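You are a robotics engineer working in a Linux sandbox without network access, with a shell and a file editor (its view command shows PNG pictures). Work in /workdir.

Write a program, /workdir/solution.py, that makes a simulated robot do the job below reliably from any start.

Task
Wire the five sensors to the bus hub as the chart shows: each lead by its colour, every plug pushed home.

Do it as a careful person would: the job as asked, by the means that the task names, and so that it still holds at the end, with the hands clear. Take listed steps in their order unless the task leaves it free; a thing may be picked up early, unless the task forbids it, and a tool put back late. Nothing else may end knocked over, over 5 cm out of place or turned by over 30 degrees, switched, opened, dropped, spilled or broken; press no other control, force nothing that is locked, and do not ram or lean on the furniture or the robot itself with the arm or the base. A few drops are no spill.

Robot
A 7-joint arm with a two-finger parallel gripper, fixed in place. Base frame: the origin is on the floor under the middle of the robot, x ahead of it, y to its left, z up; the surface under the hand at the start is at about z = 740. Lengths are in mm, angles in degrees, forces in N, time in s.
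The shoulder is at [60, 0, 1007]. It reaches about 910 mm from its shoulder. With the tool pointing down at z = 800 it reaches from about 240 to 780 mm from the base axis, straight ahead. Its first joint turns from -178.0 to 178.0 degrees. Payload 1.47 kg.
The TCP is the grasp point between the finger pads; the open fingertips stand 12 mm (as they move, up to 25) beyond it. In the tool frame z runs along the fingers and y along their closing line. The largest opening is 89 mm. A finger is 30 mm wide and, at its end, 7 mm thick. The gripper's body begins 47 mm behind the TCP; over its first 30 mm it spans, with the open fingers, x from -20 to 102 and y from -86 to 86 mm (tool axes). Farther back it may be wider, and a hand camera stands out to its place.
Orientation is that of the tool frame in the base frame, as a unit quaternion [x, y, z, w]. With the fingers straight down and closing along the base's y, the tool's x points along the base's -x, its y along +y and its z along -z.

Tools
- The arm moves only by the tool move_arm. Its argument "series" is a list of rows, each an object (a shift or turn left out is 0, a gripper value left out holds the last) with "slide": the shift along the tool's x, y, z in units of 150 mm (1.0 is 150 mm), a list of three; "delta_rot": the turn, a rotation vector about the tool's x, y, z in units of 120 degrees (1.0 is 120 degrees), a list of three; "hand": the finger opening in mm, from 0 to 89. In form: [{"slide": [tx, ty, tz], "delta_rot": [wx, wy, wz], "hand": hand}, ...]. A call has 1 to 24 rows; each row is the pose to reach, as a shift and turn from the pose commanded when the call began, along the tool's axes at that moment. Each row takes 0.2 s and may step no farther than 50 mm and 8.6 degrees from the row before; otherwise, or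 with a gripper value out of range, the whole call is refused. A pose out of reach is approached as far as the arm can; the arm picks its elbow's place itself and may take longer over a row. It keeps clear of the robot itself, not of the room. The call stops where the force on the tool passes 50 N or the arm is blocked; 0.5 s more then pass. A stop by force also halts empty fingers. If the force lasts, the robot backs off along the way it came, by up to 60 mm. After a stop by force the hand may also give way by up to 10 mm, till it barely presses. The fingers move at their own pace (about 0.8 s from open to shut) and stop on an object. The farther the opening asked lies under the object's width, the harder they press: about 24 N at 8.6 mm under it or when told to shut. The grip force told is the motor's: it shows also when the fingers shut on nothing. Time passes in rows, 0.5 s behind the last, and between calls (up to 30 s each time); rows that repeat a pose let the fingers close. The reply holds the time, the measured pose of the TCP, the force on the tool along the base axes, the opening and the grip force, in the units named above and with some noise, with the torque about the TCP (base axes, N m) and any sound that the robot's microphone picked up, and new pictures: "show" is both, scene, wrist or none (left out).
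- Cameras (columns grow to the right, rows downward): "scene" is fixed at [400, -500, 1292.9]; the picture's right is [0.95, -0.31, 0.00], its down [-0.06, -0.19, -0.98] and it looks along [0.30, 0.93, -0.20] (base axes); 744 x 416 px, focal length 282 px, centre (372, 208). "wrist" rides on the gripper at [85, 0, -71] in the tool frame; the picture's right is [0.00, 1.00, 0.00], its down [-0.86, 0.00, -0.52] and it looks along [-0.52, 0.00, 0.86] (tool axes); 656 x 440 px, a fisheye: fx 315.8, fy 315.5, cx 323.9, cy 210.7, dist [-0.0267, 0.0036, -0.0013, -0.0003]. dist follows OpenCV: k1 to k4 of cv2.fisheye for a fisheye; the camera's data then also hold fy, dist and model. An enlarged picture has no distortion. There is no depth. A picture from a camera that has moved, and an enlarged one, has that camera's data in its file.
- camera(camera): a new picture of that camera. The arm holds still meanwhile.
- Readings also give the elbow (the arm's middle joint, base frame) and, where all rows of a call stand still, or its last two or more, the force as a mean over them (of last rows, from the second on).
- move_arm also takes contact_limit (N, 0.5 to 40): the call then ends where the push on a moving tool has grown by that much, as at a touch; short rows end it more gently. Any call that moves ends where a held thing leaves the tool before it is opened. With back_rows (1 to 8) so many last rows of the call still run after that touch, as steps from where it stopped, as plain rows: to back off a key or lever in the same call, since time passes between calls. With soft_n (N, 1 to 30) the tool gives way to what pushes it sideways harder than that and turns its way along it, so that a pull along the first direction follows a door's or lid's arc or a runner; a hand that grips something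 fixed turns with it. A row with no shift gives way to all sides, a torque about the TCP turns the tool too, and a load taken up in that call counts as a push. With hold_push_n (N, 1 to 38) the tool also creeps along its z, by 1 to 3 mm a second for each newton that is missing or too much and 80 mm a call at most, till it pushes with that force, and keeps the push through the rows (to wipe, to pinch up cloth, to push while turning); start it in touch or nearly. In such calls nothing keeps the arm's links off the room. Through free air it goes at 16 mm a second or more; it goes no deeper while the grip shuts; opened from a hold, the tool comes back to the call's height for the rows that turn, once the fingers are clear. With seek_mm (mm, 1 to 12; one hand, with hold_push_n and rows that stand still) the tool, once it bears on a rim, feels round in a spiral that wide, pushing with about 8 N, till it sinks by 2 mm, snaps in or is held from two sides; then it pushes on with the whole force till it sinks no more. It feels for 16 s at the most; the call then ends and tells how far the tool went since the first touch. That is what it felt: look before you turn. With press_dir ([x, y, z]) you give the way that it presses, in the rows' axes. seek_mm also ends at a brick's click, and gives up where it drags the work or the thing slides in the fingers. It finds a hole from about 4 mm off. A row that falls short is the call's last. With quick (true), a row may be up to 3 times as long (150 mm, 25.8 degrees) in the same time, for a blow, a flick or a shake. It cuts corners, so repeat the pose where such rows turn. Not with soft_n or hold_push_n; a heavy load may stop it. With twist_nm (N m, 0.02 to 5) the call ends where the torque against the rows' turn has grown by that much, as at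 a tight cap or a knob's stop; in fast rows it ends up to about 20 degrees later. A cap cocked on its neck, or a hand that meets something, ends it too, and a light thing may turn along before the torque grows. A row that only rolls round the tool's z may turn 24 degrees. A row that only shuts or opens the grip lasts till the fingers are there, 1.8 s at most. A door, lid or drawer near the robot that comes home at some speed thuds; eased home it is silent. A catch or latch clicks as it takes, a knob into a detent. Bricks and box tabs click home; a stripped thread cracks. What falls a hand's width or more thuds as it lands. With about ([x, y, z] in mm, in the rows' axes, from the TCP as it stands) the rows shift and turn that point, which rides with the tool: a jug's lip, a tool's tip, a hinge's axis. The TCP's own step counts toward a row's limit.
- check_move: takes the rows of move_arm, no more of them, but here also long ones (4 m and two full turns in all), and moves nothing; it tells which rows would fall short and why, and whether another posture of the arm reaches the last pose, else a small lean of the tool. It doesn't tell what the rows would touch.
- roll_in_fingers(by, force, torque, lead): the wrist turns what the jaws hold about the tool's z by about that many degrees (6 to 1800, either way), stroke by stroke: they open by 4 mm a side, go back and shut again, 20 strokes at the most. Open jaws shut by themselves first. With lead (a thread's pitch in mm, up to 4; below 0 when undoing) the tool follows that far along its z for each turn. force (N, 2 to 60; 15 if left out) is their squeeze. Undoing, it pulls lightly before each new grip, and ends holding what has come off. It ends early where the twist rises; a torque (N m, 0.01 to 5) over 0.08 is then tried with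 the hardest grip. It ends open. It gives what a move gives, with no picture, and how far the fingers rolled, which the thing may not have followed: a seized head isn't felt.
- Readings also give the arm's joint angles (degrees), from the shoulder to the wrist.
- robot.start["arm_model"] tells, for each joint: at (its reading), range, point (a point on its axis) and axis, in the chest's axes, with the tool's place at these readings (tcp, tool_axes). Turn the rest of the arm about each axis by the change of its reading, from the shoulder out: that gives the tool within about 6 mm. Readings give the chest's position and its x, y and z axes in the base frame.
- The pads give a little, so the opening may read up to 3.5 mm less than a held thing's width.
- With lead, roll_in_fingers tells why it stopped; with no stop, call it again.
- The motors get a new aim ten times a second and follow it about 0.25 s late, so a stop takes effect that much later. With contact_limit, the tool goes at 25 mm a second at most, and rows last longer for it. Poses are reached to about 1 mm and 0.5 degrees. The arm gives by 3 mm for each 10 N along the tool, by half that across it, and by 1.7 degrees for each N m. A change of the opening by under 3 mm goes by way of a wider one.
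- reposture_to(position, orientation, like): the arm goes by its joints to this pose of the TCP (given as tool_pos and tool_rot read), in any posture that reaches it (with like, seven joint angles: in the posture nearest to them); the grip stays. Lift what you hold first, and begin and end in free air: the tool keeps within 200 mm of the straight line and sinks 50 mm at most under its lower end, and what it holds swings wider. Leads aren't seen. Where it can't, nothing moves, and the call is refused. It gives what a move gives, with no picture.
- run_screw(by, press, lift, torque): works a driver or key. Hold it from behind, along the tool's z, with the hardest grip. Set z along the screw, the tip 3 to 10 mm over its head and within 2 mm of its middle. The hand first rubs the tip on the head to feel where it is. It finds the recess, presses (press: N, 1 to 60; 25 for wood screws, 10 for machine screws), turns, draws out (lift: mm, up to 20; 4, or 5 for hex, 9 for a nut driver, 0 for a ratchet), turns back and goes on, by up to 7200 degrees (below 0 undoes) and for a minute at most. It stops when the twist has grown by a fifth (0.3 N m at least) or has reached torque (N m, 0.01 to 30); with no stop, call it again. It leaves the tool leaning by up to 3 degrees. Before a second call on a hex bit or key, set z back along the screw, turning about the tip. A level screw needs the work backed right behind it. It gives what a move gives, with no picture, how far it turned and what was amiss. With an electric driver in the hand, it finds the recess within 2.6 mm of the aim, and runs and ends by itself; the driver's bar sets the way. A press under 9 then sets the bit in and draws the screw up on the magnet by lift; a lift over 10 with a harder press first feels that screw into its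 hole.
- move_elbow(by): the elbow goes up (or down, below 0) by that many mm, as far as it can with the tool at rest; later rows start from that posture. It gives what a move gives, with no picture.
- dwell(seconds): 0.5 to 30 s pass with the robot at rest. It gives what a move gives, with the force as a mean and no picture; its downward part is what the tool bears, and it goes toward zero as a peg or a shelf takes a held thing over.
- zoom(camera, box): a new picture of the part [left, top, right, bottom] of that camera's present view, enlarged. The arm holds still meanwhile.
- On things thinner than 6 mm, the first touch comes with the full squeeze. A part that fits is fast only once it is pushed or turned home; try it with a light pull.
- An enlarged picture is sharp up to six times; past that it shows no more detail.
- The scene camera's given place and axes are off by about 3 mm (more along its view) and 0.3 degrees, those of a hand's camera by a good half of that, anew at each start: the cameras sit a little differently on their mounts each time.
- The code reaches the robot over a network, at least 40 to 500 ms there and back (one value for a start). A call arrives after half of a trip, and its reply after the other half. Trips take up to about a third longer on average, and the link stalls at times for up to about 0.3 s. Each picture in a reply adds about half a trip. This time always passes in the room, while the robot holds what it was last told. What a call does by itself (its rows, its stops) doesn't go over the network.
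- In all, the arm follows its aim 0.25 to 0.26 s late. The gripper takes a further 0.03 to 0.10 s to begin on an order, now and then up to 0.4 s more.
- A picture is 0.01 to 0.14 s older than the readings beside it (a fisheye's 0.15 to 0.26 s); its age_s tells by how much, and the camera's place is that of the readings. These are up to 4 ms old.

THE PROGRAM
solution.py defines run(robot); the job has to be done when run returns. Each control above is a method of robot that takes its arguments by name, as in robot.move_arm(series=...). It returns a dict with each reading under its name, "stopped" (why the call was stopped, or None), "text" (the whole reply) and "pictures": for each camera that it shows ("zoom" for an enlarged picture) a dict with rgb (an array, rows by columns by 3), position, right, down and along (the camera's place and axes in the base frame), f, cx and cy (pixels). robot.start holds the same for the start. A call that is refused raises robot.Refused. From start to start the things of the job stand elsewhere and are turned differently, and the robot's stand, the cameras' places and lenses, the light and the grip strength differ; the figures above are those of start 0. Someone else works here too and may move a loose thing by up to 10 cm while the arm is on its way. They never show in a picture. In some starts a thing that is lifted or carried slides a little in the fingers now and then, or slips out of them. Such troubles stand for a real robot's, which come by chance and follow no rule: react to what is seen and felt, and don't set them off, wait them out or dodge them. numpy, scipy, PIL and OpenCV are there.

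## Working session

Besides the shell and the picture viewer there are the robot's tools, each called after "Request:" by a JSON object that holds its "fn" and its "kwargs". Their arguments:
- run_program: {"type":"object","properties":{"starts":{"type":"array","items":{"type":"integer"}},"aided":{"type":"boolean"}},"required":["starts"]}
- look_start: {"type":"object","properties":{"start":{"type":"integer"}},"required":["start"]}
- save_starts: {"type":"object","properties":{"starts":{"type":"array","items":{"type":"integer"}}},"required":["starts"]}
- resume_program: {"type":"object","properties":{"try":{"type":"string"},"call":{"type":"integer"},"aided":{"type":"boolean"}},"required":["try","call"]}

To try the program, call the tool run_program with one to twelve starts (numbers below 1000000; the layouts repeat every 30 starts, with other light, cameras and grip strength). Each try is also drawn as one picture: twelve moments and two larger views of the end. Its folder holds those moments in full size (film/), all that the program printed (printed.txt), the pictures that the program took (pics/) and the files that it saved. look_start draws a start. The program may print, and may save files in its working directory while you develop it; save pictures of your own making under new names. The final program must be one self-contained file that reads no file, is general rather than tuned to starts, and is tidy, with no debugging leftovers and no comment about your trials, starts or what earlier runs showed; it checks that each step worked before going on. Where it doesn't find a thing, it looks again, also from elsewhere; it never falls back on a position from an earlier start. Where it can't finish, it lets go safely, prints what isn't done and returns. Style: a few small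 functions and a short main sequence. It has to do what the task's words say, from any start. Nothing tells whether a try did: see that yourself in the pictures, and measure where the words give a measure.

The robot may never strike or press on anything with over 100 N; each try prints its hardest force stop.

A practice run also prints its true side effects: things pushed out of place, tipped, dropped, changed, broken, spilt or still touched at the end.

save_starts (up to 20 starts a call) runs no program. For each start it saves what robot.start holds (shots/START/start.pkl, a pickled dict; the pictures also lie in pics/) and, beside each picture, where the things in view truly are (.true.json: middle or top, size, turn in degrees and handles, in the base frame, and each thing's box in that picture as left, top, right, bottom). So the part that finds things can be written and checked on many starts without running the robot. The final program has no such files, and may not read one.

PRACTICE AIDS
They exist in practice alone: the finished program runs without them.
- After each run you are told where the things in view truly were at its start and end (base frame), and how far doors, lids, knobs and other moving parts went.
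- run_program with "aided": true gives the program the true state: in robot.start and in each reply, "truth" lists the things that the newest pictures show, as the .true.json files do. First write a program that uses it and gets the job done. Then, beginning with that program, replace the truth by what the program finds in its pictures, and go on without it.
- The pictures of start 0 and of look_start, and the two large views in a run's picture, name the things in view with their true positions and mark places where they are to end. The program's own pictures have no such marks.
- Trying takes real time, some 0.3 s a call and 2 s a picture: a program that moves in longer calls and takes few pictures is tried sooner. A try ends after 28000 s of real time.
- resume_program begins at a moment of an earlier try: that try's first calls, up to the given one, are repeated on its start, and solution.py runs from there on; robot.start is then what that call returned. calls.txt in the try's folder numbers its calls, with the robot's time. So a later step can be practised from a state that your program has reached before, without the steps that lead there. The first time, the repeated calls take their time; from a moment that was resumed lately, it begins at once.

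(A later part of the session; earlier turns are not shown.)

```bash
cd /workdir; cat src/40_see.py src/50_lead.py
```

```text
# ---------------------------------------------------------------- colours, the chart and the plugs

Plug = namedtuple("Plug", "score middle heading")


def colour_maps(cam, distance):
    """How strongly each pixel shows each colour (0 to 1), against the pale ground about so far away."""
    image = np.log(blur(cam["rgb"], 0.6) + 12)
    span = int(20 * cam["f"] / distance) * 2 + 1
    ground = cv2.morphologyEx(blur(image, 1), cv2.MORPH_CLOSE, np.ones((span, span)))
    red, green, blue = np.moveaxis(image - ground, -1, 0)
    chroma = (red - green) + 1j * ((red + green) / 2 - blue)
    maps = {}
    for colour, hue in HUES.items():
        turned = chroma * np.exp(-1j * np.radians(hue))
        maps[colour] = turned.real - 1.2 * abs(turned.imag) - 0.05
    maps["black"] = -(red + green + blue) / 3 - 0.2 - 3 * np.maximum(np.max(list(maps.values()), 0) - 0.08, 0)
    return {colour: np.clip(shown / 0.55, 0, 1).astype(np.float32) for colour, shown in maps.items()}


def edge_map(cam):
    """Where a picture has sharp edges (0 to 1): things, but not their soft shadows."""
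    image = np.log(blur(cam["rgb"], 0.8) + 12)
    return np.clip((cv2.morphologyEx(image, cv2.MORPH_GRADIENT, np.ones((3, 3))).max(2) - 0.14) / 0.15, 0, 1)


def chart_wires(cam, rail):
    """Each colour's two ports, left one first, by the wires under the chart's boxes; None if unclear."""
    up = UP * np.cos(np.radians(CHART_LEAN)) + rail.inward * np.sin(np.radians(CHART_LEAN))
    row = rail.at(*CHART_WIRES)
    maps = colour_maps(cam, np.linalg.norm(row - cam["position"]))
    maps["black"] *= 0.5
    places = CHART_SCALE * (np.array(list(PORTS.values())) - CHART_WIRES[0])
    wires = np.array([[sample(cam, maps[colour], grid(row, rail.along, up, places + shift, np.arange(-5, 6.0))).mean(0)
                       for colour in COLOURS] for shift in np.arange(-12, 12.5, 0.5)])
    wires = ndimage.maximum_filter1d(wires, 5, axis=0)[wires.sum((1, 2)).argmax()]
    dbg('wires', np.sort(wires, 0)[-1].min(), np.sort(wires, 0)[-2].max())  #DBG
    chart = [[port for port, shown in zip(PORTS, wires.T) if shown.argmax() == lead and shown.max() > 0.25]
             for lead in range(len(COLOURS))]
    return chart if all(sorted(map(str.isdigit, ports)) == [False, True] for ports in chart) else None


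def read_chart(arm, rail):
    for pose in ((35, 80, 290, 0, 55), (35, 110, 260, 0, 65), (35, 50, 320, 0, 45)):
        cam = view_from(arm, rail, *pose)
        middle = project(cam, rail.at(*CHART_WIRES))
        chart = chart_wires(arm.zoom(cam, middle, (185, 70)), rail) or chart_wires(cam, rail)
        if chart:
            return chart
    return None


def plug_outline(x, y, smear):
    """A plug's picture about its body's middle (x to its right, y to its pin), seen with its top shifted by smear."""
    inside = np.maximum(abs(x) - np.interp(y, (-26, -14), (2, 4)), y)
    for part in (-1, -0.5, 0, 0.5, 1):
        body = np.maximum(abs(x - part * smear[0]) - BODY_WIDTH / 2, abs(y - part * smear[1]) - BODY_LENGTH / 2)
        inside = np.minimum(inside, body)
    return np.clip(0.5 - inside / 1.5, 0, 1).astype(np.float32)


def match_plug(cam, shown, middle, headings, reach, res, part=(-42, 32)):
    """The best fit of (a part of) a plug's outline to a colour map, within reach of middle."""
    xs, ys = np.arange(-13, 13.1, res), np.arange(part[0], part[1] + 0.1, res)
    steps = np.arange(-reach, reach + 0.1, res)
    sight = middle - cam["position"]
    best = Plug(0.0, middle, headings[0])
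    for heading in headings:
        across, forward = rightward(heading), ahead(heading)
        outline = plug_outline(*np.meshgrid(xs, ys), np.array([across, forward]) @ sight / sight[2] * BODY_WIDTH / 2)
        points = grid(middle, across, forward, xs[0] - reach + res * np.arange(len(xs) + len(steps) - 1),
                      ys[0] - reach + res * np.arange(len(ys) + len(steps) - 1))
        patch = sample(cam, shown, points)
        _, score, _, (i, j) = cv2.minMaxLoc(cv2.matchTemplate(patch, outline, cv2.TM_CCOEFF_NORMED))
        if score > best.score and np.average(patch[j:j + len(ys), i:i + len(xs)], weights=outline) > 0.25:
            best = Plug(score, middle + steps[i] * across + steps[j] * forward, heading)
    return best


def paint_out(cam, shown, middle, heading, size):
    """Clear a box in the room, of this length, width and height, from a colour map."""
    corners = (np.array(list(np.ndindex(2, 2, 2))) - 0.5) * size @ [ahead(heading), rightward(heading), UP]
    cv2.fillConvexPoly(shown, cv2.convexHull(project(cam, middle + corners).round().astype(np.int32)), 0)


def trace_cable(cam, shown, plug, steps):
    """Points along a plug's cable in steps of 8 mm, each with the heading toward the plug."""
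    point, heading, trace = plug.middle - 26 * ahead(plug.heading) - 2 * UP, plug.heading, []
    for _ in range(steps):
        turns = np.arange(-21, 22, 3)
        rays = point - np.array([ahead(heading + turn) for turn in turns])[:, None] * np.arange(4, 17, 2)[:, None]
        best = np.argmax(sample(cam, shown, rays).mean(1) - abs(turns) / 150)
        point, heading = rays[best, 2], heading + 0.7 * turns[best]
        trace.append((point, heading))
    return trace


def doubt(cam, shown, plug):
    """How much less a match is worth for being no wider than a cable, or for having no cable."""
    flanks = grid(plug.middle, rightward(plug.heading), ahead(plug.heading), np.array([-4.5, 4.5]), np.arange(-11, 12.0))
    across = np.array([point + np.outer([-7, 0, 7], rightward(heading))
                       for point, heading in trace_cable(cam, shown, plug, 9)])
    left, cable, right = sample(cam, shown, across).T
    return (max(0.45 - sample(cam, shown, flanks).mean(0).min(), 0)
            + 1.5 * np.clip(0.2 - np.median(cable - np.minimum(left, right)), 0, 0.2))


def loose_plugs(cam, shown, rail, region, res):
    """The plugs of one colour map that lie on the bench in a region (left, right, near, far)."""
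    shown, found = shown.copy(), []
    for along in range(-250, 330, 20):
        paint_out(cam, shown, rail.at(along, -45, 28), rail.heading, (92, 22, 58))
        paint_out(cam, shown, rail.at(along, 0, 2), rail.heading, (18, 22, 4))
    points = grid(rail.at(0, 0, BODY_WIDTH / 2), rail.along, -rail.inward,
                  np.arange(*region[:2], 2.0), np.arange(*region[2:], 2.0))
    open_view = unhidden(cam, points)
    for _ in range(8):
        bulk = blur(sample(cam, shown, points) * open_view, 2.8)
        if bulk.max() < 0.3:
            break
        peak = points[np.unravel_index(bulk.argmax(), bulk.shape)]
        plug = match_plug(cam, shown, peak, np.arange(0, 360, 12), 9, 1.5)
        plug = match_plug(cam, shown, plug.middle, plug.heading + np.arange(-9, 9.1, 3), 9, 1.0)
        plug = match_plug(cam, shown, plug.middle, plug.heading + np.arange(-3, 3.1, 1), 2, res)
        plug = plug._replace(score=plug.score - doubt(cam, shown, plug))
        if plug.score > 0.62:
            found.append(plug)
            paint_out(cam, shown, plug.middle, plug.heading, (BODY_LENGTH, BODY_WIDTH, BODY_WIDTH - 2))
        else:
            open_view &= np.linalg.norm(points - peak, axis=-1) > 14
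    return found


def plug_at_port(cam, shown, rail, port):
    """How far the plug in a port stands out from home, by its body's rear end; None if there is none."""
    middle = rail.at(PORTS[port], BODY_LENGTH / 2 + 5, PORT_HEIGHT)
    plug = match_plug(cam, shown, middle, [rail.heading], 8, 0.5, part=(-32, -4))
    along, out, _ = rail.local(plug.middle)
    dbg('port', port, plug.score, along - PORTS[port], out - BODY_LENGTH / 2)  #DBG
    return out - BODY_LENGTH / 2 if plug.score > 0.65 and abs(along - PORTS[port]) < 3 else None


def distinct(plugs):
    kept = []
    for plug in sorted(plugs, key=lambda plug: -plug.score):
        if all(np.linalg.norm(plug.middle - other.middle) > 10 for other in kept):
            kept.append(plug)
    return kept

# ---------------------------------------------------------------- the leads, seen from above
# A place on the bench is a complex number here: along the rail + 1j * out from the rail's face.

Lead = namedtuple("Lead", "plugs mask points bend")
BENCH = np.arange(-410, 400) + 1j * np.arange(8, 420)[:, None]


def cable_maps(cam, distance):
    """One layer for each colour that passes 0.5 on its cable, also over the dark beyond the bench."""
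    ground = cv2.medianBlur(cam["rgb"], int(17 * cam["f"] / distance) * 2 + 1)
    red, green, blue = np.moveaxis(np.log((blur(cam["rgb"], 0.8) + 12) / (ground + 12.0)), -1, 0)
    look = np.dstack([np.maximum(-(red + green + blue) / 3, 0), red - green, (red + green) / 2 - blue])
    sizes = np.linalg.norm(CABLE_LOOKS, axis=1)
    match = look @ CABLE_LOOKS.T / sizes
    return (match * (match == match.max(2, keepdims=True)) / sizes).astype(np.float32)


def top_view(views, rail, places, distance):
    """Which of the places show each colour of cable, each by the nearest picture that has it in view."""
    points = rail.on_bench(places, CABLE_WIDTH / 2)
    nearest = np.argmin([np.linalg.norm(points - cam["position"], axis=-1) + 1e4 * ~unhidden(cam, points)
                         for cam in views], 0)
    shown = np.zeros((len(COLOURS), *places.shape), bool)
    for index, cam in enumerate(views):
        for layer, strength in zip(shown, cv2.split(cable_maps(cam, distance))):
            layer |= (sample(cam, strength, points) > 0.5) & (nearest == index) & unhidden(cam, points)
    shown[COLOURS.index("black")] &= (places.imag < BENCH_EDGE.imag - 6) & (places.real < BENCH_EDGE.real - 10)
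    return shown


def bridged(mask):
    """A cable's mask with its short gaps filled."""
    filled = mask.copy()
    for angle in np.radians(np.arange(0, 180, 10)):
        tip = np.round(11 * np.array([np.cos(angle), np.sin(angle)])).astype(int)
        line = cv2.line(np.zeros((23, 23), np.uint8), tuple(11 - tip), tuple(11 + tip), 1)
        filled |= cv2.morphologyEx(mask.astype(np.uint8), cv2.MORPH_CLOSE, line) > 0
    return filled


def find_lead(shown, plugs):
    """The lead whose plugs lie at these places, from its colour's top view; its bend is farthest from them."""
    pieces = ndimage.label(cv2.dilate(shown.astype(np.uint8), np.ones((13, 13))))[0]
    distance = np.min([abs(BENCH - plug) for plug in plugs], 0)
    mask = shown & np.isin(pieces, pieces[distance < 25]) & (distance < LEG + 50)
    points = np.r_[BENCH[mask][::7], plugs]
    distance = np.min([abs(points - plug) for plug in plugs], 0)
    return Lead(np.array(plugs), mask, points, points[distance >= distance.max() - 6].mean())


def grip_spots(places, top, lead, bend):
    """Places to grip a lead near its bend: the cost by what is in the fingers' way and by how far
    it is from the bend, the place, and the direction across the cable that points into the bend."""
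    own, others = places[top[lead]], places[np.delete(top, lead, 0).any(0)]
    for seed in own[abs(own - bend) < 55][::12]:
        spot = own[abs(own - seed) < 14].mean()
        along = np.exp(0.5j * np.angle(((own[abs(own - spot) < 15] - spot) ** 2).sum()))
        mine, theirs = (own - spot) / along, (others - spot) / along
        clutter = np.r_[mine[abs(mine.imag) > 7], theirs]
        blocking = np.sum((abs(clutter.real) < FINGER_HALF + 2) & (abs(clutter.imag) < NARROW / 2 + 10))
        unseen = np.sum(np.histogram(mine.real[abs(mine.imag) < 6], 10, (-15, 15))[0] == 0)
        yield blocking + 15 * unseen + 1.5 * abs(spot - bend), spot, 1j * along * np.sign(mine.imag.mean() or 1)
```

```bash
cd /workdir; cat src/60_plan.py src/70_hand.py
```

```text
# ---------------------------------------------------------------- the order of the work
# A lead is plugged in only when it covers no loose one by it; till then leads are lifted into other lanes.
# For the planning, a lead is where it lies (first), in one of the lanes, or plugged in (last).

LANES = np.linspace(-265, 310, 16)
LANE_PLUGS, LANE_SHAPE = np.array([-45 + 110j, 45 + 110j]), np.array([-52 + 90j, 52 + 90j, -45 + 310j, 45 + 310j])
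WAYS = np.exp(-2j * np.pi * np.arange(72) / 72)


def outlines(shapes):
    """How far each set of points extends in each direction."""
    return np.array([(np.asarray(points)[:, None] * WAYS).real.max(0) for points in shapes])


def clash(first, second, margin):
    """For each pair of outlines, how badly they overlap or come nearer than the margin (0 to 3)."""
    gap = -(first[:, None] + np.roll(second, len(WAYS) // 2, -1)).min(-1)
    return np.minimum(np.logaddexp(0, (margin - gap) / 10) / 2, 3)


def plugged_shape(ports):
    depth = np.sqrt(max((LEG + 15) ** 2 - np.ptp(ports) ** 2 / 4, 80 ** 2))
    return np.r_[ports, ports + 70j, ports.mean() + [-25, 25] + 1j * depth]


def holding_down(lead, other):
    """How much another lead hinders the lifting of one: by lying over it, or by lying at its bend."""
    covered = np.sum(bridged(lead.mask) & ~lead.mask & other.mask) if (lead.mask & cv2.dilate(other.mask.astype(np.uint8), np.ones((7, 7)))).any() else 0
    return min(covered / 25, 4) + np.clip((25 - abs(other.points - lead.bend).min()) / 10, 0, 1)


def step_costs(job, shapes, this):
    """What it costs to lift a lead, to lay it into a lane and to plug it in, for all places of all leads."""
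    def spread(table, *leads):
        return np.einsum(np.float32(table), leads, sorted(leads)).reshape([len(shapes[k]) if k in leads else 1 for k in shapes])

    lead, ports, own = job.leads[this], job.ports[this], shapes[this]
    plugs = [lead.plugs, *(LANES[:, None] + LANE_PLUGS), ports]
    lying = np.arange(len(own)) == 0
    plugged = np.r_[np.zeros(len(own) - 1), np.inf]
    span = np.array([abs(ends[:, None] - ports).max() for ends in plugs])
    lift = spread(1 + 0.5 * job.lifts[this] + plugged + lying * 3 * (abs(lead.plugs - lead.bend).min() < 120), this)
    lay = spread(plugged + np.where(lying, np.inf, 0), this)
    plug = spread(plugged + (np.maximum(span - 335, 0) / 25) ** 2 + lying * (job.misses[this].sum() + 3 * (len(lead.plugs) < 2)), this)
    for other in shapes.keys() - {this}:
        loose = np.arange(len(shapes[other])) < len(shapes[other]) - 1
        held = np.outer(lying, np.arange(len(loose)) == 0) * holding_down(lead, job.leads[other])
        covering = 3 * clash(np.maximum(own, own[-1]), shapes[other], 15)
        lift = lift + spread(held, this, other)
        lay = lay + spread(clash(own, shapes[other], 8) * np.where(loose, 3, 0.15), this, other)
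        plug = plug + spread(held + np.where(loose, covering, 1.5 * clash(outlines(plugs), shapes[other], 30)), this, other)
    return lift, lay, plug


def next_step(job):
    """The first step of the cheapest way to the end: a lead, and its lane or None for plugging it in."""
    shapes = {}
    for this, lead in job.leads.items():
        later = [*(LANES[:, None] + LANE_SHAPE), plugged_shape(job.ports[this])]
        shapes[this] = outlines([lead.points] + ([] if job.seated[this].any() else later))
    costs = {this: (axis, *step_costs(job, shapes, this)) for axis, this in enumerate(shapes) if len(shapes[this]) > 1}
    to_go = np.full([len(places) for places in shapes.values()], np.inf, np.float32)
    to_go.flat[-1] = 0
    for _ in range(8):
        for axis, lift, lay, plug in costs.values():
            to_go = np.minimum(to_go, np.minimum(lift + (lay + to_go).min(axis, keepdims=True), plug + to_go.take([-1], axis)))
    steps = []
    for this, (axis, lift, lay, plug) in costs.items():
        moved = tuple(slice(None) if k == axis else 0 for k in range(to_go.ndim))
        steps += [(cost, this, lane) for cost, lane in zip(lift.flat[0] + (lay[moved] + to_go[moved])[1:-1], LANES)]
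        steps.append((plug.flat[0] + to_go[moved][-1], this, None))
    dbg_plan(costs, to_go)  #DBG
    return min(steps, key=lambda step: step[0])[1:]

# ---------------------------------------------------------------- handling a plug

CARRY_HEIGHT = 68.0


class Grip:
    """How the hand holds a plug: camera ahead of the pin, the fingertips leaning forward by pitch,
    so far back from the body's front and so high over its underside."""

    def __init__(self, pitch, back, height):
        self.pitch = pitch
        sin, cos = np.sin(np.radians(pitch)), np.cos(np.radians(pitch))
        self.back = FINGER_REACH * sin + FINGER_HALF * cos + back
        self.above = FINGER_REACH * cos + FINGER_HALF * sin + height - BODY_WIDTH / 2

    def pose(self, front, heading):
        """The tool's pose for a plug whose body's front is at front."""
        return front - self.back * ahead(heading) + self.above * UP, tool_axes(heading + 180, -self.pitch)

    def front(self, arm):
        """Where the held plug's front is."""
        return arm.pos + self.back * ahead(heading_of(arm.axes[:, 1]) + 90) - self.above * UP


def reaching_grip(places, back=3.0, height=2.0):
    """The most upright grip with which the arm reaches all of the (front, heading) places."""
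    for pitch in (5, 10, 15, 20):
        grip = Grip(pitch, back, height)
        if all(stretch(*grip.pose(front + 40 * UP, heading)) < 700 for front, heading in places):
            break
    return grip


def holds_plug(arm):
    return abs(arm.opening - BODY_WIDTH) < 1.8


def reach_down(arm, pos, axes, opening):
    """Lower the fingers on both sides of a thing until they are there or touch; how high they stay."""
    arm.go(pos + 50 * UP, axes, hand=opening)
    arm.settle(pos + 50 * UP, axes, within=1)
    if arm.go(pos + 16 * UP, axes, step=5, contact_limit=4):
        arm.settle(pos + 16 * UP, axes, within=0.8)
        arm.go(pos, axes, step=3, contact_limit=4)
    dbg('down', arm.pos - pos)  #DBG
    return arm.pos[2] - pos[2]


def take(arm, grip, front, heading, opening, leeway):
    """Grip a plug, if the fingers get to within leeway of their place; the grip is set to how it is held."""
    if reach_down(arm, *grip.pose(front, heading), opening) > leeway:
        return False
    arm.grip(0)
    miss = front - grip.front(arm)
    grip.back, grip.above = grip.back + miss @ ahead(heading), grip.above - miss[2]
    dbg('shut', arm.opening)  #DBG
    return holds_plug(arm)


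def let_go(arm, opening=AJAR):
    if arm.opening < BODY_WIDTH + 5:
        arm.grip(opening)
    arm.go(arm.pos + 60 * UP, step=20)
    if abs(arm.opening - AJAR) > 2:
        arm.grip(AJAR)


def carry(arm, rail, grip, front, heading):
    """Lift the plug over the others and bring it over a place; false if it is lost or held back."""
    for place, axes in ((grip.front(arm), arm.axes), (front, grip.pose(front, heading)[1])):
        pos = grip.pose(place + (CARRY_HEIGHT - rail.local(place)[2]) * UP, heading_of(axes[:, 1]) + 90)[0]
        if not arm.go(pos, axes, step=25, contact_limit=7):
            return False
    arm.settle(pos, axes, within=1)
    return holds_plug(arm)


def lay_down(arm, rail, grip):
    """Lower the held plug where it is until it lies on the bench or on what is there."""
    drop = (BODY_WIDTH / 2 - rail.local(grip.front(arm))[2]) * UP
    pos = arm.pos + drop
    if arm.go(pos + 12 * UP, step=5, contact_limit=5):
        arm.go(pos, step=3, contact_limit=4)
    return holds_plug(arm)


def push_home(arm, rail, grip, port):
    """Push the held plug into its socket until it snaps. It feels for the hole if need be,
    and lets a plug that jams aslant settle in the socket before it grips again."""
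    def gap():
        return rail.local(grip.front(arm))[1]

    arm.heard = ""
    for attempt in range(3):
        if attempt:
            arm.grip(BODY_WIDTH + 4)
            arm.go(*grip.pose(rail.port(port) - gap() * rail.inward, rail.heading))
            arm.grip(0)
        if holds_plug(arm) and gap() < PIN_LENGTH - 4.5:
            arm.go(arm.pos + (gap() + 10) * rail.inward, step=3, contact_limit=16)
        if holds_plug(arm) and "snap" not in arm.heard:
            arm.note(arm.robot.move_arm(series=[{}] * 3, hold_push_n=18, seek_mm=5,
                                        press_dir=(arm.axes.T @ rail.inward).tolist()))
            dbg('seek')  #DBG
        arm.go(arm.pos + 0.15 * (arm.force @ rail.inward) * rail.inward)
        dbg('pushed', rail.local(grip.front(arm)), arm.heard)  #DBG
        if "snap" in arm.heard or not holds_plug(arm) or gap() > PIN_LENGTH - 5:
            break
    return "snap" in arm.heard


def plug_in(arm, rail, grip, port):
    """Lower the held plug before its port and push it home; if it does not snap in, it is drawn out again."""
    def pose(gap):
        return grip.pose(rail.port(port) - gap * rail.inward, rail.heading)

    for gap, step in ((PIN_LENGTH + 18, 5), (PIN_LENGTH + 11, 5), (PIN_LENGTH + 5, 5), (5, 3)):
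        free = arm.go(*pose(gap), step=step, contact_limit=6)
        if not free and gap < PIN_LENGTH + 18:
            break
    dbg('stage1', rail.local(grip.front(arm)) - [PORTS[port], 0, PORT_HEIGHT])  #DBG
    if push_home(arm, rail, grip, port):
        return True
    if holds_plug(arm):
        arm.go(arm.pos - 32 * rail.inward, step=5)
    return False


def in_the_way(cam, clutter, middle, heading, opening):
    """How much clutter (square mm) lies between and under fingers that come down at a place."""
    xs = np.arange(-opening / 2 - 15, opening / 2 + 15.1)
    shown = sample(cam, clutter, grid(middle, rightward(heading), ahead(heading), xs, np.arange(-16, 17.0)))
    return (shown * np.where(abs(xs) <= opening / 2 + 8, 1, 0.3)).sum()


def look_down_on(arm, rail, colour, plug):
    """From straight above a plug: the picture, the plug, its cable and all else; None if it isn't there."""
    cam = view_over(arm, plug.middle, plug.heading + 180)
    shown = colour_maps(cam, 200)[colour]
    along, out, _ = rail.local(plug.middle)
    seen = loose_plugs(cam, shown, rail, (along - 20, along + 20, out - 20, out + 20), 0.5)
    seen = [other for other in seen if np.linalg.norm(other.middle - plug.middle) < 10]
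    if not seen:
        return None
    plug, clutter = seen[0], edge_map(cam)
    cable = trace_cable(cam, shown, plug, 12)
    paint_out(cam, clutter, plug.middle, plug.heading, (BODY_LENGTH + 6, BODY_WIDTH + 5, BODY_WIDTH))
    paint_out(cam, clutter, plug.middle, plug.heading, (BODY_LENGTH + 2 * PIN_LENGTH + 6, 12, 4))
    for point, heading in cable:
        paint_out(cam, clutter, point, heading, (14, 10, 4))
    return cam, plug, cable, clutter


def tug_free(arm, rail, cam, plug, cable, clutter, attempt):
    """Draw a plug that the fingers can't get at to a clear place, by its cable."""
    def trouble(shift):
        place = plug.middle + shift
        return (in_the_way(cam, clutter, place, plug.heading, AJAR + 10) + 0.3 * np.linalg.norm(shift)
                + 0.3 * in_the_way(cam, clutter, place - shift / 2, plug.heading, 0) + 10 * max(45 - rail.local(place)[1], 0))

    shift = min((side * rightward(plug.heading) - back * ahead(plug.heading)
                 for side in (-45, -25, 0, 25, 45) for back in (0, 25, 50) if side or back > 25), key=trouble)
    costs = [in_the_way(cam, clutter, point, heading, NARROW) + 6 * step for step, (point, heading) in enumerate(cable)]
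    point, heading = cable[1 + np.argsort(costs[1:])[3 * attempt % 9]]
    dbg('tug', np.array(costs).round(), rail.local(plug.middle + shift))  #DBG
    if pinch(arm, point - 2.5 * UP, heading + 180) and arm.go(arm.pos + 5 * UP, step=5, contact_limit=4):
        arm.go(arm.pos + 1.15 * shift, step=5, contact_limit=4)
    let_go(arm, NARROW)
```

```bash
cd /workdir; cat src/75_lift.py src/80_job.py
```

```text
# ---------------------------------------------------------------- handling a cable

HANG_HEIGHT, NEAREST_REACH = 320.0, 255.0


def holding_pose(point, axes):
    """The pose with the fingertips at a point, leaning outward as far as is needed to reach it."""
    for lean in range(0, 45, 5):
        leaning = Rot.from_rotvec(rightward(heading_of(point - SHOULDER)) * lean, degrees=True).as_matrix() @ axes
        pos = point - (FINGER_REACH - CABLE_WIDTH / 2) * leaning[:, 2]
        if stretch(pos, leaning) < 690:
            break
    return pos, leaning


def holds_cable(arm):
    return abs(arm.opening - CABLE_WIDTH) < 1.5


def pinch(arm, point, heading):
    """Grip a cable that runs along heading, on the bench or drooping over its edge."""
    pos, axes = holding_pose(point - 3 * UP, tool_axes(heading))
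    if reach_down(arm, pos, axes, NARROW) > 15:
        return False
    if not arm.reply["stopped"]:
        arm.go(pos - 10 * UP, axes, step=3, contact_limit=4)
    arm.go(arm.pos + 0.7 * UP)
    arm.grip(0)
    dbg('pinch', arm.opening, arm.pos[2] - pos[2])  #DBG
    return holds_cable(arm)


def find_grip(arm, rail, this, lead, attempt):
    """From above a lead's bend: where to grip it, and the heading from there into the bend; None if nowhere."""
    bend = rail.on_bench(lead.bend, CABLE_WIDTH / 2)
    outward = heading_of(bend)
    cam = view_over(arm, bend + max(NEAREST_REACH + 40 - np.hypot(*bend[:2]), 0) * ahead(outward), outward + 90)
    places = lead.bend + np.arange(-80, 81) + 1j * np.arange(-80, 81)[:, None]
    spots = [(cost, rail.on_bench(spot, CABLE_WIDTH / 2), rail.heading - 90 - np.degrees(np.angle(inward)))
             for cost, spot, inward in grip_spots(places, top_view([cam], rail, places, 200), this, lead.bend)]
    spots = sorted((spot for spot in spots if np.hypot(*spot[1][:2]) > NEAREST_REACH), key=lambda spot: spot[0])
    for _ in range(attempt % 3):
        spots = [spot for spot in spots if np.linalg.norm(spot[1] - spots[0][1]) > 15] or spots
    if spots: dbg('spot at', round(spots[0][0]), rail.local(spots[0][1])[:2].round(), round(wrap(spots[0][2] - rail.heading)), 'bend', np.round(lead.bend))  #DBG
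    return spots[0][1:] if spots else None


def lift_into_lane(arm, rail, lead, point, heading, lane):
    """Lift a lead by its bend until its plugs hang free, and lay it down with its plugs toward the rail."""
    def spare_turn(side):
        twist = (heading + side - heading_of(point - SHOULDER)) % 360
        later = twist + wrap(rail.heading - heading) + wrap(heading_of(point - SHOULDER) - heading_of(over - SHOULDER))
        return min(180 - abs(twist - 180), 180 - abs(later - 180), 30)

    over = rail.at(lane, 130, HANG_HEIGHT)
    side = max((90, -90), key=spare_turn)
    first, last = tool_axes(heading + side), tool_axes(rail.heading + side)
    arm.travel(*holding_pose(point + 110 * UP, first))
    done = pinch(arm, point, heading + side)
    if done:
        way = rail.on_bench(lead.plugs.mean(), CABLE_WIDTH / 2) - point
        rise = [point + part * way + height * UP for part, height in ((0, 30), (0.15, 140), (0.55, 230), (0.6, HANG_HEIGHT))]
        arc = [rail.at(lane, 65 + 250 * np.sin(angle), 8 + 240 * np.cos(angle)) for angle in np.radians(range(0, 91, 15))]
        done = (arm.follow([holding_pose(place, first) for place in rise], contact_limit=7) and holds_cable(arm)
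                and arm.go(*holding_pose(over, last), contact_limit=7) and holds_cable(arm))
        dbg('carried', done)  #DBG
        if done:
            arm.follow([holding_pose(place, last) for place in arc], contact_limit=7)
        elif holds_cable(arm):
            arm.go(*holding_pose(point + 10 * UP, first), contact_limit=7)
    let_go(arm, NARROW)
    return done

# ---------------------------------------------------------------- the job

class Job:
    """What is known of the five leads, and of the ten plugs by (lead, end)."""

    def __init__(self, rail, chart):
        self.rail, self.chart = rail, np.array(chart)
        self.ports = np.vectorize(PORTS.get)(self.chart)
        self.seated = np.zeros(self.chart.shape, bool)
        self.misses = np.zeros(self.chart.shape, int)
        self.lifts = np.zeros(len(COLOURS), int)
        self.failed_lifts = np.zeros(len(COLOURS), int)
        self.loose, self.leads = {}, {}

    def undone(self):
        return [f"{COLOURS[lead]} to {self.chart[lead, end]}" for lead, end in np.argwhere(~self.seated)]


def find_plugs(arm, job, leads, least):
    """Find the loose plugs of some leads, from further places as long as one is missing or doubtful."""
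    rail, views = job.rail, []
    found = {lead: [] for lead in leads if not job.seated[lead].all()}
    for along, out, turn in SURVEY_VIEWS:
        views.append(view_from(arm, rail, along, out, 260, turn, -5))
        maps = colour_maps(views[-1], 330)
        region = max(along - 280, -400), min(along + 280, 440), max(out - 150, 8), BENCH_EDGE.imag
        for lead in found:
            shown = maps[COLOURS[lead]]
            for port in job.chart[lead, job.seated[lead]]:
                paint_out(views[-1], shown, rail.port(port) - BODY_LENGTH / 2 * rail.inward, rail.heading, (44, 15, 15))
            if sum(plug.score > 0.85 for plug in found[lead]) < np.sum(~job.seated[lead]):
                found[lead] = distinct(found[lead] + loose_plugs(views[-1], shown, rail, region, 1.0))
        if len(views) >= least and all(sum(plug.score > 0.8 for plug in found[lead]) >= np.sum(~job.seated[lead]) for lead in found):
            break
    job.loose = {}
    for lead, plugs in found.items():
        ends = np.flatnonzero(~job.seated[lead])
        plugs = sorted(plugs[:len(ends)], key=lambda plug: plug.middle @ rail.along)
        job.loose.update({(lead, end): plug for end, plug in zip(ends, plugs)})
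    dbg('SEEN', len(views), ' '.join(f"{COLOURS[l][:3]}({rail.local(p.middle)[0]:.0f},{rail.local(p.middle)[1]:.0f},{wrap(p.heading - rail.heading):.0f}|{p.score:.2f})" for (l, e), p in job.loose.items()))  #DBG
    return views


def survey(arm, job):
    """Find how all the leads lie."""
    views = find_plugs(arm, job, range(len(COLOURS)), 4)
    missing = {lead for lead, end in np.argwhere(~job.seated) if (lead, end) not in job.loose}
    if check_ports(arm, job, [(lead, end) for lead, end in np.argwhere(~job.seated) if lead in missing]):
        views = find_plugs(arm, job, range(len(COLOURS)), 4)
    job.leads = {}
    for lead, shown in enumerate(top_view(views, job.rail, BENCH, 330)):
        plugs = [job.rail.place(plug.middle) for key, plug in job.loose.items() if key[0] == lead]
        plugs += list(job.ports[lead, job.seated[lead]] + 1j * BODY_LENGTH)
        if plugs:
            job.leads[lead] = find_lead(shown, plugs)


def connect(arm, job, lead, end):
    """Take a loose plug to its port; if it doesn't go in, it is laid back."""
    rail, port = job.rail, job.chart[lead, end]
    dbg('=====', COLOURS[lead], end, 14j)  #DBG
    job.misses[lead, end] += 1
    sight = look_down_on(arm, rail, COLOURS[lead], job.loose[lead, end])
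    if sight is None:
        dbg('not there')  #DBG
        return
    cam, plug, cable, clutter = sight
    trouble, opening, back = min((in_the_way(cam, clutter, plug.middle - (1 + back) * ahead(plug.heading), plug.heading, opening)
                                  + 2 * back + AJAR - opening, opening, back)
                                 for opening in (AJAR, NARROW + 2) for back in (3, 7, 11))
    dbg('trouble', trouble, opening, back, 'score', plug.score, 'at', rail.local(plug.middle)[:2], wrap(plug.heading - rail.heading))  #DBG
    if trouble > 30 and job.misses[lead, end] % 2 == 0:
        tug_free(arm, rail, *sight, job.misses[lead, end] // 2 - 1)
        return
    source = plug.middle + BODY_LENGTH / 2 * ahead(plug.heading), plug.heading
    target = rail.port(port) - (PIN_LENGTH + 18) * rail.inward, rail.heading
    height = 2.0 if trouble < 40 else 4.5
    grip = reaching_grip([source, target], back, height)
    if take(arm, grip, *source, opening, 8 - height):
        job.seated[lead, end] = carry(arm, rail, grip, *target) and plug_in(arm, rail, grip, port)
        if not job.seated[lead, end] and holds_plug(arm):
            carry(arm, rail, grip, *source)
            lay_down(arm, rail, grip)
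    let_go(arm, max(opening, NARROW + 4))


def plug_in_lead(arm, job, lead):
    """Both plugs of a lead, first the one on the side to which the lead has to go."""
    rightmost_first = job.ports[lead].mean() > job.leads[lead].plugs.real.mean()
    for count, end in enumerate(end for end in ((1, 0) if rightmost_first else (0, 1)) if not job.seated[lead, end]):
        if count:
            find_plugs(arm, job, [lead], 1)
        if (lead, end) in job.loose:
            connect(arm, job, lead, end)
        if not job.seated[lead, end]:
            break


def move_lead(arm, job, lead, lane):
    dbg('=====', COLOURS[lead], 0, complex(lane, 315))  #DBG
    spot = find_grip(arm, job.rail, lead, job.leads[lead], job.failed_lifts[lead])
    job.lifts[lead] += 1
    if spot and lift_into_lane(arm, job.rail, job.leads[lead], *spot, lane):
        job.misses[lead], job.failed_lifts[lead] = 0, 0
    else:
        job.failed_lifts[lead] += 1


def check_port(arm, job, lead, end):
    """Whether a port has its plug, home. One that stands out, or is in doubt, is gripped and pushed."""
    rail, port = job.rail, job.chart[lead, end]
    cam = view_from(arm, rail, PORTS[port], 95, 135, 180, -10)
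    gap = plug_at_port(cam, colour_maps(cam, 190)[COLOURS[lead]], rail, port)
    if gap is None and not job.seated[lead, end]:
        return False
    if gap is not None and gap < 1.5 and job.seated[lead, end]:
        return True
    front = rail.port(port) - (gap or 0) * rail.inward
    grip = reaching_grip([(front, rail.heading)], 6)
    home = take(arm, grip, front, rail.heading, AJAR, 4) and (
        push_home(arm, rail, grip, port) or rail.local(grip.front(arm))[1] < 0.5)
    let_go(arm)
    return home


def check_ports(arm, job, keys):
    """Correct what is known of these ports; true if any was not as thought."""
    before = job.seated.copy()
    for key in keys:
        job.seated[key] = check_port(arm, job, *key)
    return (job.seated != before).any()


def wire_up(arm, job):
    for _ in range(MOST_MOVES):
        if job.misses.sum() > 18: return  #DBG
        if job.seated.all() and not check_ports(arm, job, np.ndindex(job.seated.shape)):
            return
        survey(arm, job)
        begun = [lead for lead, end in job.loose if job.seated[lead].any() and job.misses[lead, end] < 4]
        untouched = [lead for lead in job.leads if not job.seated[lead].any()]
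        if begun:
            plug_in_lead(arm, job, begun[0])
        elif untouched:
            lead, lane = next_step(job)
            plug_in_lead(arm, job, lead) if lane is None else move_lead(arm, job, lead, lane)
        elif job.loose:
            plug_in_lead(arm, job, min(job.loose, key=lambda key: job.misses[key])[0])


def run(robot):
    robot = Spy(robot)  #DBG
    arm = Arm(robot)
    rail = find_rail(arm)
    arm.dbg_rail = rail and (rail.origin, rail.heading)  #DBG
    chart = rail and read_chart(arm, rail)
    if not chart:
        print("Not done: no lead is plugged in, as the", "chart can't be read." if rail else "rail isn't found.")
        return
    job = Job(rail, chart)
    arm.grip(AJAR)
    wire_up(arm, job)
    arm.go(arm.pos + 80 * UP)
    print("Not done: " + ", ".join(job.undone()) if job.undone() else "All ten plugs are home.")
```

```bash
cd /workdir; cat lg.py; for s in 155 156 171 178 162; do echo "#### $s"; python lg.py 019_$s | grep -E "=====|plan|pinch|carried|tug|not there|refused|seek|spot at" | cut -c1-170; done
```

```text
import sys,re
def show(d,lo=0,hi=1e9,full=False):
    out='';last=None;t=0
    for l in open(d+'/log.txt'):
        l=l.rstrip()
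        if l.startswith('      .'):
            m=re.search(r"\] (\[['\"].*)$",l)
            e=m.group(1) if m else ''
            if e!=last and e and lo<=t<=hi:
                for k,w in (('pop','POP'),('left the tool','SLIP'),('out of reach','REACH'),('blocked','BLOCK'),('passed','FORCE'),('thud','THUD'),('short','SHORT')):
                    if k in e: out+=' <'+w+'>'
                if 'changed by as much' in e: out+='^'
            last=e; continue
        t,_,r=l.partition(' '); t=float(t)
        if not lo<=t<=hi: continue
        if r.startswith('pic '):
            out=re.sub(r' #\d+$','',out)+' #'+r.split()[1]; continue
        if r.startswith('SEEN'):
            if full: out+='\n   '+r
            continue
        r=r.replace(', ',',')
        if r.startswith('trouble'):
            w=r.split(); r=f'@{re.sub(r"[.]\d+","",w[7])}{float(w[8]):.0f}'+(f' T{float(w[1]):.0f}/{w[2][:2]}/{w[3]}' if float(w[1])>15 else '')+(f' sc{float(w[5]):.2f}' if float(w[5])<0.85 else '')
        elif r.startswith('down'):
            v=eval(r[5:]); r=f'dn{v[2]:.1f}' if abs(v[2])>1.2 else ''
        elif r.startswith('shut'): r='' if abs(float(r[5:])-12)<0.6 else r
        elif r.startswith('stage1'):
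            v=eval(r[7:]); r=f's1 {v[1]:.0f}' if v[1]>8 else ''
        elif r.startswith('pushed'):
            v=eval(r.split()[1]); r=('snap' if 'snap' in r else 'NOSNAP')+(f'{v[1]:.0f}' if abs(v[1]+1)>2 else '')
        elif r.startswith('port '):
            w=r.split(); r=f'{w[1]}:{float(w[4]):.1f}'+(f'(sc{float(w[2]):.2f},{float(w[3]):.1f})' if float(w[2])<0.85 or abs(float(w[3]))>1.5 else '')
        elif r.startswith('tug'): r='TUG'+re.sub(r'[.]\d+','',r[3:])
        elif r.startswith('spot at'): r=r[8:].replace('.0','').replace(' bend ','b')
        elif r.startswith(('done','spot','wires','carried True')): r=''
        r=re.sub(r'(\.\d\d)\d+',r'\1',r)
        if r.startswith('plan'): out+=f'\n{t:.0f} '+(r if full else ' '.join(r.split()[:3]))
        elif r.startswith('====='):
            w=r.split(); g=complex(w[3]); out+=f"\n{t:.0f} {w[1][:3]}{'LR'[int(w[2])]}"+(f'>{g.real:.0f},{g.imag:.0f}' if g.imag!=14 else '')
        elif r: out+=' '+r
    print(d[5:],out if full else out.replace('\n',' | '))
for d in sys.argv[1:]:
    if d!='-f':
        d,*r=d.split(':'); show('runs/'+d.replace('_','_start'),*map(float,r),full='-f' in sys.argv)
#### 155
019_start155  #6 rail [370.8,596.08,772.22,45.09,-0.47,-0.06,0.9,-0.01,-0.15,0.12] 55 55 rms 0.16 #12 | 49 plan 9.4 9 | 49 redL>-112,315 #13 3 [30,308] 22b(31+308j)^ dn3.
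#### 156
019_start156  #6 rail [442.62,525.81,772.02,45.08,0.42,1.4,1.13,0.05,-0.21,0.02] 56 56 rms 0.18 #12 | 63 plan 8.3 9 | 63 bluL>-265,315 #13 5 [-191,274] 6b(-193+274j)^ dn3
#### 171
019_start171  #6 rail [441.25,527.44,772.25,44.99,0.66,-0.43,-1.7,0.18,0.12,-0.02] 56 56 rms 0.16 #12 | 48 plan 13.9 10 | 48 bluL>-265,315 #13 3 [-119,291] 21b(-118+290j)
#### 178
019_start178  #6 rail [583.8,160.44,771.81,0.07,0.48,-0.19,4.38,0.3,-0.08,0.0] 55 55 rms 0.19 #12 | 55 plan 12.0 12 | 55 greL>195,315 #13 10 [158,273] 23b(155+275j)^ dn4.
#### 162
019_start162  #6 rail [407.17,561.81,772.87,45.02,-0.96,1.61,-1.66,0.31,-0.04,0.14] 56 56 rms 0.19 #12 | 49 plan 6.0 7 | 49 bluL>310,315 #13 4 [-252,281] -30b(-252+281j)^
```

```bash
cd /workdir; python lg.py 019_155 019_156 019_171 019_178 019_162
```

```text
019_start155  #6 rail [370.8,596.08,772.22,45.09,-0.47,-0.06,0.9,-0.01,-0.15,0.12] 55 55 rms 0.16 #12 | 49 plan 9.4 9 | 49 redL>-112,315 #13 3 [30,308] 22b(31+308j)^ dn3.6 pinch 2.4 4.48 #17 | 130 plan 12.5 9 | 130 blaL>3,315 #18 41 [-128,195] 4b(-153+182j)^ dn3.8 pinch 2.8 4.58 #22 | 209 plan 16.5 10 | 209 blaL>310,315 #23 35 [-34,298] -74b(-19+316j)^ dn3.6 pinch 2.3 4.48 #27 | 301 plan 11.6 10 | 301 redL>-73,315 #28 16 [54,218] -10b(59+220j)^ dn3.7 pinch 2.1 4.78 #32 | 383 plan 9.7 10 | 383 redL>-73,315 #33 4 [98,307] 47b(96+306j)^ dn3.7 pinch 2.1 4.38 #37 | 468 plan 7.3 9 | 468 redL #38 @[-115,196]-45 shut 16.5 #42 | 505 plan 8.6 9 | 505 redL #43 @[-113,197]-46 shut 16.8 #47 | 544 plan 9.6 9 | 544 redL #48 @[-112,199]-47 shut 16.8 #52 | 584 plan 9.7 10 | 584 redL>-73,315 #53 25 [-63,336] 19b(-56+345j)^ dn3.5 pinch 2.2 4.78 #57 | 666 plan 8.0 9 | 666 redL #58 @[-112,209]-45^ snap #59 | 714 redR #60 @[-28,162]-39^ snap #64 | 768 plan 7.4 8 | 768 bluL>-112,315 #65 5 [-218,279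] 8b(-217+279j)^ dn3.6 pinch 2.9 4.48 #69 | 847 plan 7.1 7 | 847 greL>-265,315 #70 8 [84,270] -17b(84+271j)^ dn3.6 pinch 3.5 3.48 #74 | 937 plan 5.6 6 | 937 yelL>118,315 #75 24 [274,387] 51b(259+393j) pinch 2.4 -9.42 #79 | 1024 plan 2.2 5 | 1024 yelL #80 @[93,104]-3^ snap #81 | 1073 yelR #82 @[198,134]-57^ snap #86 | 1124 plan 2.4 4 | 1124 blaL #87 @[263,176]5^ snap #88 | 1170 blaR #89 @[329,120]-58^ snap #93 | 1224 plan 2.3 3 | 1224 bluL>310,315 #94 1 [-115,322] -11b(-116+322j)^ dn3.3 pinch 2.8 4.48 #98 | 1316 plan 0.1 2 | 1316 greR #99 @[-214,124]7^ snap #101 | 1364 greL #102 @[-301,113]66^ snap #106 | 1413 plan 0.0 1 | 1413 bluL #107 @[251,125]-2^ snap #108 | 1459 bluR #109 @[338,109]-65^ snap #110 B:-0.5 #111 1:-0.0 #112 2:-0.5 #113 D:0.0 #114 A:-1.5 #115 3:-0.5 #116 4:-0.5 #117 E:-0.5 #118 5:0.5 #119 C:1.5
019_start156  #6 rail [442.62,525.81,772.02,45.08,0.42,1.4,1.13,0.05,-0.21,0.02] 56 56 rms 0.18 #12 | 63 plan 8.3 9 | 63 bluL>-265,315 #13 5 [-191,274] 6b(-193+274j)^ dn3.8 pinch 2.1 4.78 #17 | 142 plan 8.2 8 | 142 redL #18 @[-82,76]-24^ snap #19 | 187 redR #20 @[-38,95]-26^ snap #24 | 237 plan 7.5 7 | 237 greL>-112,315 #25 27 [207,256] -7b(218+254j)^ dn4.0 pinch 2.4 4.98 #29 | 328 plan 4.4 7 | 328 blaL>310,315 #30 2 [26,271] 3b(26+271j)^ dn3.7 pinch 2.5 3.58 #34 | 418 plan 3.5 6 | 418 yelL #35 @[220,29]-37 T189/17/3^ dn7.8 #39 | 454 plan 4.2 7 | 454 yelL>80,315 #40 26 [90,178] 42b(74+183j)^ dn3.8 pinch 2.7 4.38 #44 | 536 plan 5.0 7 | 536 yelL>80,315 #45 14 [276,338] 34b(279+340j)^ dn3.8 pinch 2.6 4.18 #49 | 623 plan 3.7 6 | 623 yelR #50 @[149,132]4^ s1 12 seek snap #51 | 669 yelL #52 @[25,105]42^ snap #56 | 722 plan 3.3 5 | 722 blaL #57 @[264,116]-3^ snap #58 | 769 blaR #59 @[358,117]-61^ snap #63 | 829 plan 3.1 4 | 829 bluL>310,315 #64 0 [-271,320] -10b(-271+319j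)^ dn4.0 pinch 2.4 4.88 #68 | 928 plan 1.9 3 | 928 greL>-265,315 #69 3 [-95,317] 20b(-94+316j)^ dn3.8 pinch 2.6 4.78 #75 | 1016 plan 0.2 2 | 1016 greR #76 @[-221,121]9^ s1 12 seek snap #78 | 1079 greL #79 @[-286,115]63^ snap #83 | 1129 plan 0.2 1 | 1129 bluL #84 @[265,120]-7^ snap #85 | 1178 bluR #86 @[344,114]-68^ s1 11 seek snap #87 B:-1.0 #88 1:-0.5 #89 2:-0.5 #90 D:-0.0 #91 A:-1.5 #92 3:-1.0 #93 4:-1.5 #94 E:-0.5 #95 5:0.5 #96 C:2.0^ seek NOSNAP2^ seek NOSNAP-6 seek NOSNAP-6
019_start171  #6 rail [441.25,527.44,772.25,44.99,0.66,-0.43,-1.7,0.18,0.12,-0.02] 56 56 rms 0.16 #12 | 48 plan 13.9 10 | 48 bluL>-265,315 #13 3 [-119,291] 21b(-118+290j)^ dn3.6 pinch 2.9 3.55 #17 | 131 plan 13.2 9 | 131 redL>-112,315 #18 5 [43,328] 17b(41+329j)^ dn3.2 pinch 2.7 4.05 #25 | 229 plan 15.1 9 | 229 blaL>42,315 #26 81 [-97,255] 37b(-124+269j)^ dn3.6 pinch 2.1 3.75 <THUD> #30 | 313 plan 12.4 10 | 313 redL>-112,315 #31 25 [25,178] 32b(35+171j)^ dn3.6 pinch 2.4 4.55 #35 | 392 plan 10.0 8 | 392 redR #36 @[-86,112]20^ s1 13 seek snap #38 | 437 redL #39 @[-189,126]27 T20/17/3^ s1 13 seek snap #43 | 491 plan 9.4 7 | 491 greL>-112,315 #44 35 [221,242] -39b(243+245j)^ dn3.5 pinch 2.7 4.35 <THUD> #48 | 578 plan 4.6 7 | 578 yelL>233,315 #49 3 [187,294] 12b(186+295j)^ dn3.5 pinch 2.6 4.85 #53 | 656 plan 3.7 6 | 656 blaR #54 @[118,145]6^ s1 12 seek snap #55 | 697 blaL #56 @[24,108]45^ snap #60 | 744 plan 4.0 5 | 744 yelL #61 @[185,118]-4^ snap #62 | 787 yelR #63 @[256,129]-57^ snap #67 | 836 plan 3.1 4 | 836 bluL>310,315 #68 3 [-260,322] 5b(-262+322j)^ dn3.5 pinch 2.5 4.45 #72 | 931 plan 1.7 3 | 931 greL>-265,315 #73 4 [-96,317] 36b(-96+317j)^ dn3.5 pinch 2.5 4.55 #77 | 1012 plan 0.1 2 | 1012 greR #78 @[-223,114]10^ snap #80 | 1062 greL #81 @[-278,129]65^ s1 12 seek snap #85 | 1112 plan 0.1 1 | 1112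 bluL #86 @[261,121]-7^ snap #87 | 1159 bluR #88 @[339,115]-68^^ snap1 #89 B:0.0 #90 1:0.0 #91 2:0.0 #92 D:-0.0 #93 A:-0.5 #94 3:-0.5 #95 4:-0.5 #96 E:-0.5 #97 5:0.5 #98 C:2.0 dn-1.5^ seek NOSNAP NOSNAP-5
019_start178  #6 rail [583.8,160.44,771.81,0.07,0.48,-0.19,4.38,0.3,-0.08,0.0] 55 55 rms 0.19 #12 | 55 plan 12.0 12 | 55 greL>195,315 #13 10 [158,273] 23b(155+275j)^ dn4.0 pinch 2.1 5.09 #17 | 140 plan 10.6 11 | 140 blaL>80,315 #18 1 [-113,232] -22b(-112+231j)^ dn4.0 pinch 2.3 5.19 #22 | 227 plan 6.6 10 | 227 bluL>-265,315 #23 5 [-270,357] -24b(-271+355j) pinch 2.2 -8.61 #27 | 320 plan 6.6 9 | 320 redL>-73,315 #28 2 [9,303] 28b(8+304j)^ dn3.8 pinch 3.5 3.69 #32 | 406 plan 5.6 8 | 406 redL #33 @[-123,124]-5^ s1 12 seek snap #34 | 455 redR #35 @[-15,116]-27^ snap #39 | 511 plan 5.6 7 | 511 bluL>-112,315 #40 4 [-269,323] -4b(-266+322j)^ dn4.1 pinch 2.2 4.79 #44 | 600 plan 4.7 6 | 600 greL>-265,315 #45 3 [183,318] -20b(184+317j)^ dn4.2 pinch 2.8 5.09 #49 | 699 plan 2.8 5 | 699 blaR #50 @[127,128]1^^ snap #51 | 745 blaL #52 @[42,112]30^ snap #56 | 801 plan 3.1 4 | 801 yelL #57 @[262,37]5^ s1 12 seek snap #58 | 858 yelR #59 @[274,43]-55^ s1 12 seek snap #63 | 912 plan 2.5 3 | 912 bluL>310,315 #64 3 [-109,324] 5b(-111+325j)^ dn4.0 pinch 2.5 4.89 #68 | 1010 plan 0.1 2 | 1010 greR #69 @[-219,120]10^ snap #71 | 1065 greL #72 @[-290,115]63^ snap #76 | 1123 plan 0.1 1 | 1123 bluL #77 @[272,119]-11^ s1 11 seek snap #78 | 1176 bluR #79 @[338,116]-67^ snap #80 B:-0.0 #81 1:-0.5 #82 2:-0.5 #83 D:-0.5 #84 A:-1.5 #85 3:-1.0 #86 4:-0.5 #87 E:-0.5 #88 5:0.5 #89 C:1.5(sc0.83,0.0)
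019_start162  #6 rail [407.17,561.81,772.87,45.02,-0.96,1.61,-1.66,0.31,-0.04,0.14] 56 56 rms 0.19 #12 | 49 plan 6.0 7 | 49 bluL>310,315 #13 4 [-252,281] -30b(-252+281j)^ dn3.1 pinch 2.7 2.93 #17 | 147 plan 4.7 6 | 147 redL #18 @[-85,45]-4^ snap #19 | 187 redR #20 @[-37,47]-8^ snap #24 | 233 plan 5.0 5 | 233 greL>-265,315 #25 23 [117,314] -16b(127+313j)^ dn3.4 pinch 1.2 4.93 #29 | 270 plan 5.1 5 | 270 greL>-265,315 #30 40 [102,306] -51b(126+317j)^ dn2.8 pinch 2.3 3.93 #34 | 361 plan 2.3 4 | 361 blaR #35 @[64,99]-71 T26/22/3^ snap #36 | 403 blaL #37 @[55,42]40^ snap #41 | 448 plan 2.5 3 | 448 yelL #42 @[211,202]-28 T134/17/11^ dn4.9 #46 | 481 plan 2.9 4 | 481 yelL>3,315 #47 33 [133,385] -69b(144+395j) pinch 2.3 -9.27 #51 | 566 plan 3.0 3 | 566 yelR #52 @[26,95]-0^ s1 12 seek snap #53 | 612 yelL #54 @[-63,147]72^ seek NOSNAP2^ seek NOSNAP^ seek NOSNAP^ #58 | 739 yelL #59 @[-59,147]71 T134/17/3 TUG [23,6,12,18,24,30,44,57,73,85,95,170] [-67,171,6]^ dn2.8 pinch 3.0 4.13 #63 | 778 yelL #64 @[-68,175]74^ snap #68 | 830 plan 0.7 2 | 830 greR #69 @[-255,98]6^ snap #71 | 879 greL #72 @[-298,132]75^ snap #76 | 930 plan 0.1 1 | 930 bluL #77 @[259,121]-6^ s1 13 seek snap #78 | 978 bluR #79 @[344,113]-71^ snap #80 B:0.0 #81 1:-2.0(sc0.76,0.0) #82 2:0.0 #83 D:0.0 #84 A:-1.5 #85 3:-1.5 #86 4:-0.5 #87 E:-0.5 #88 5:0.5 #89 C:0.5
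```

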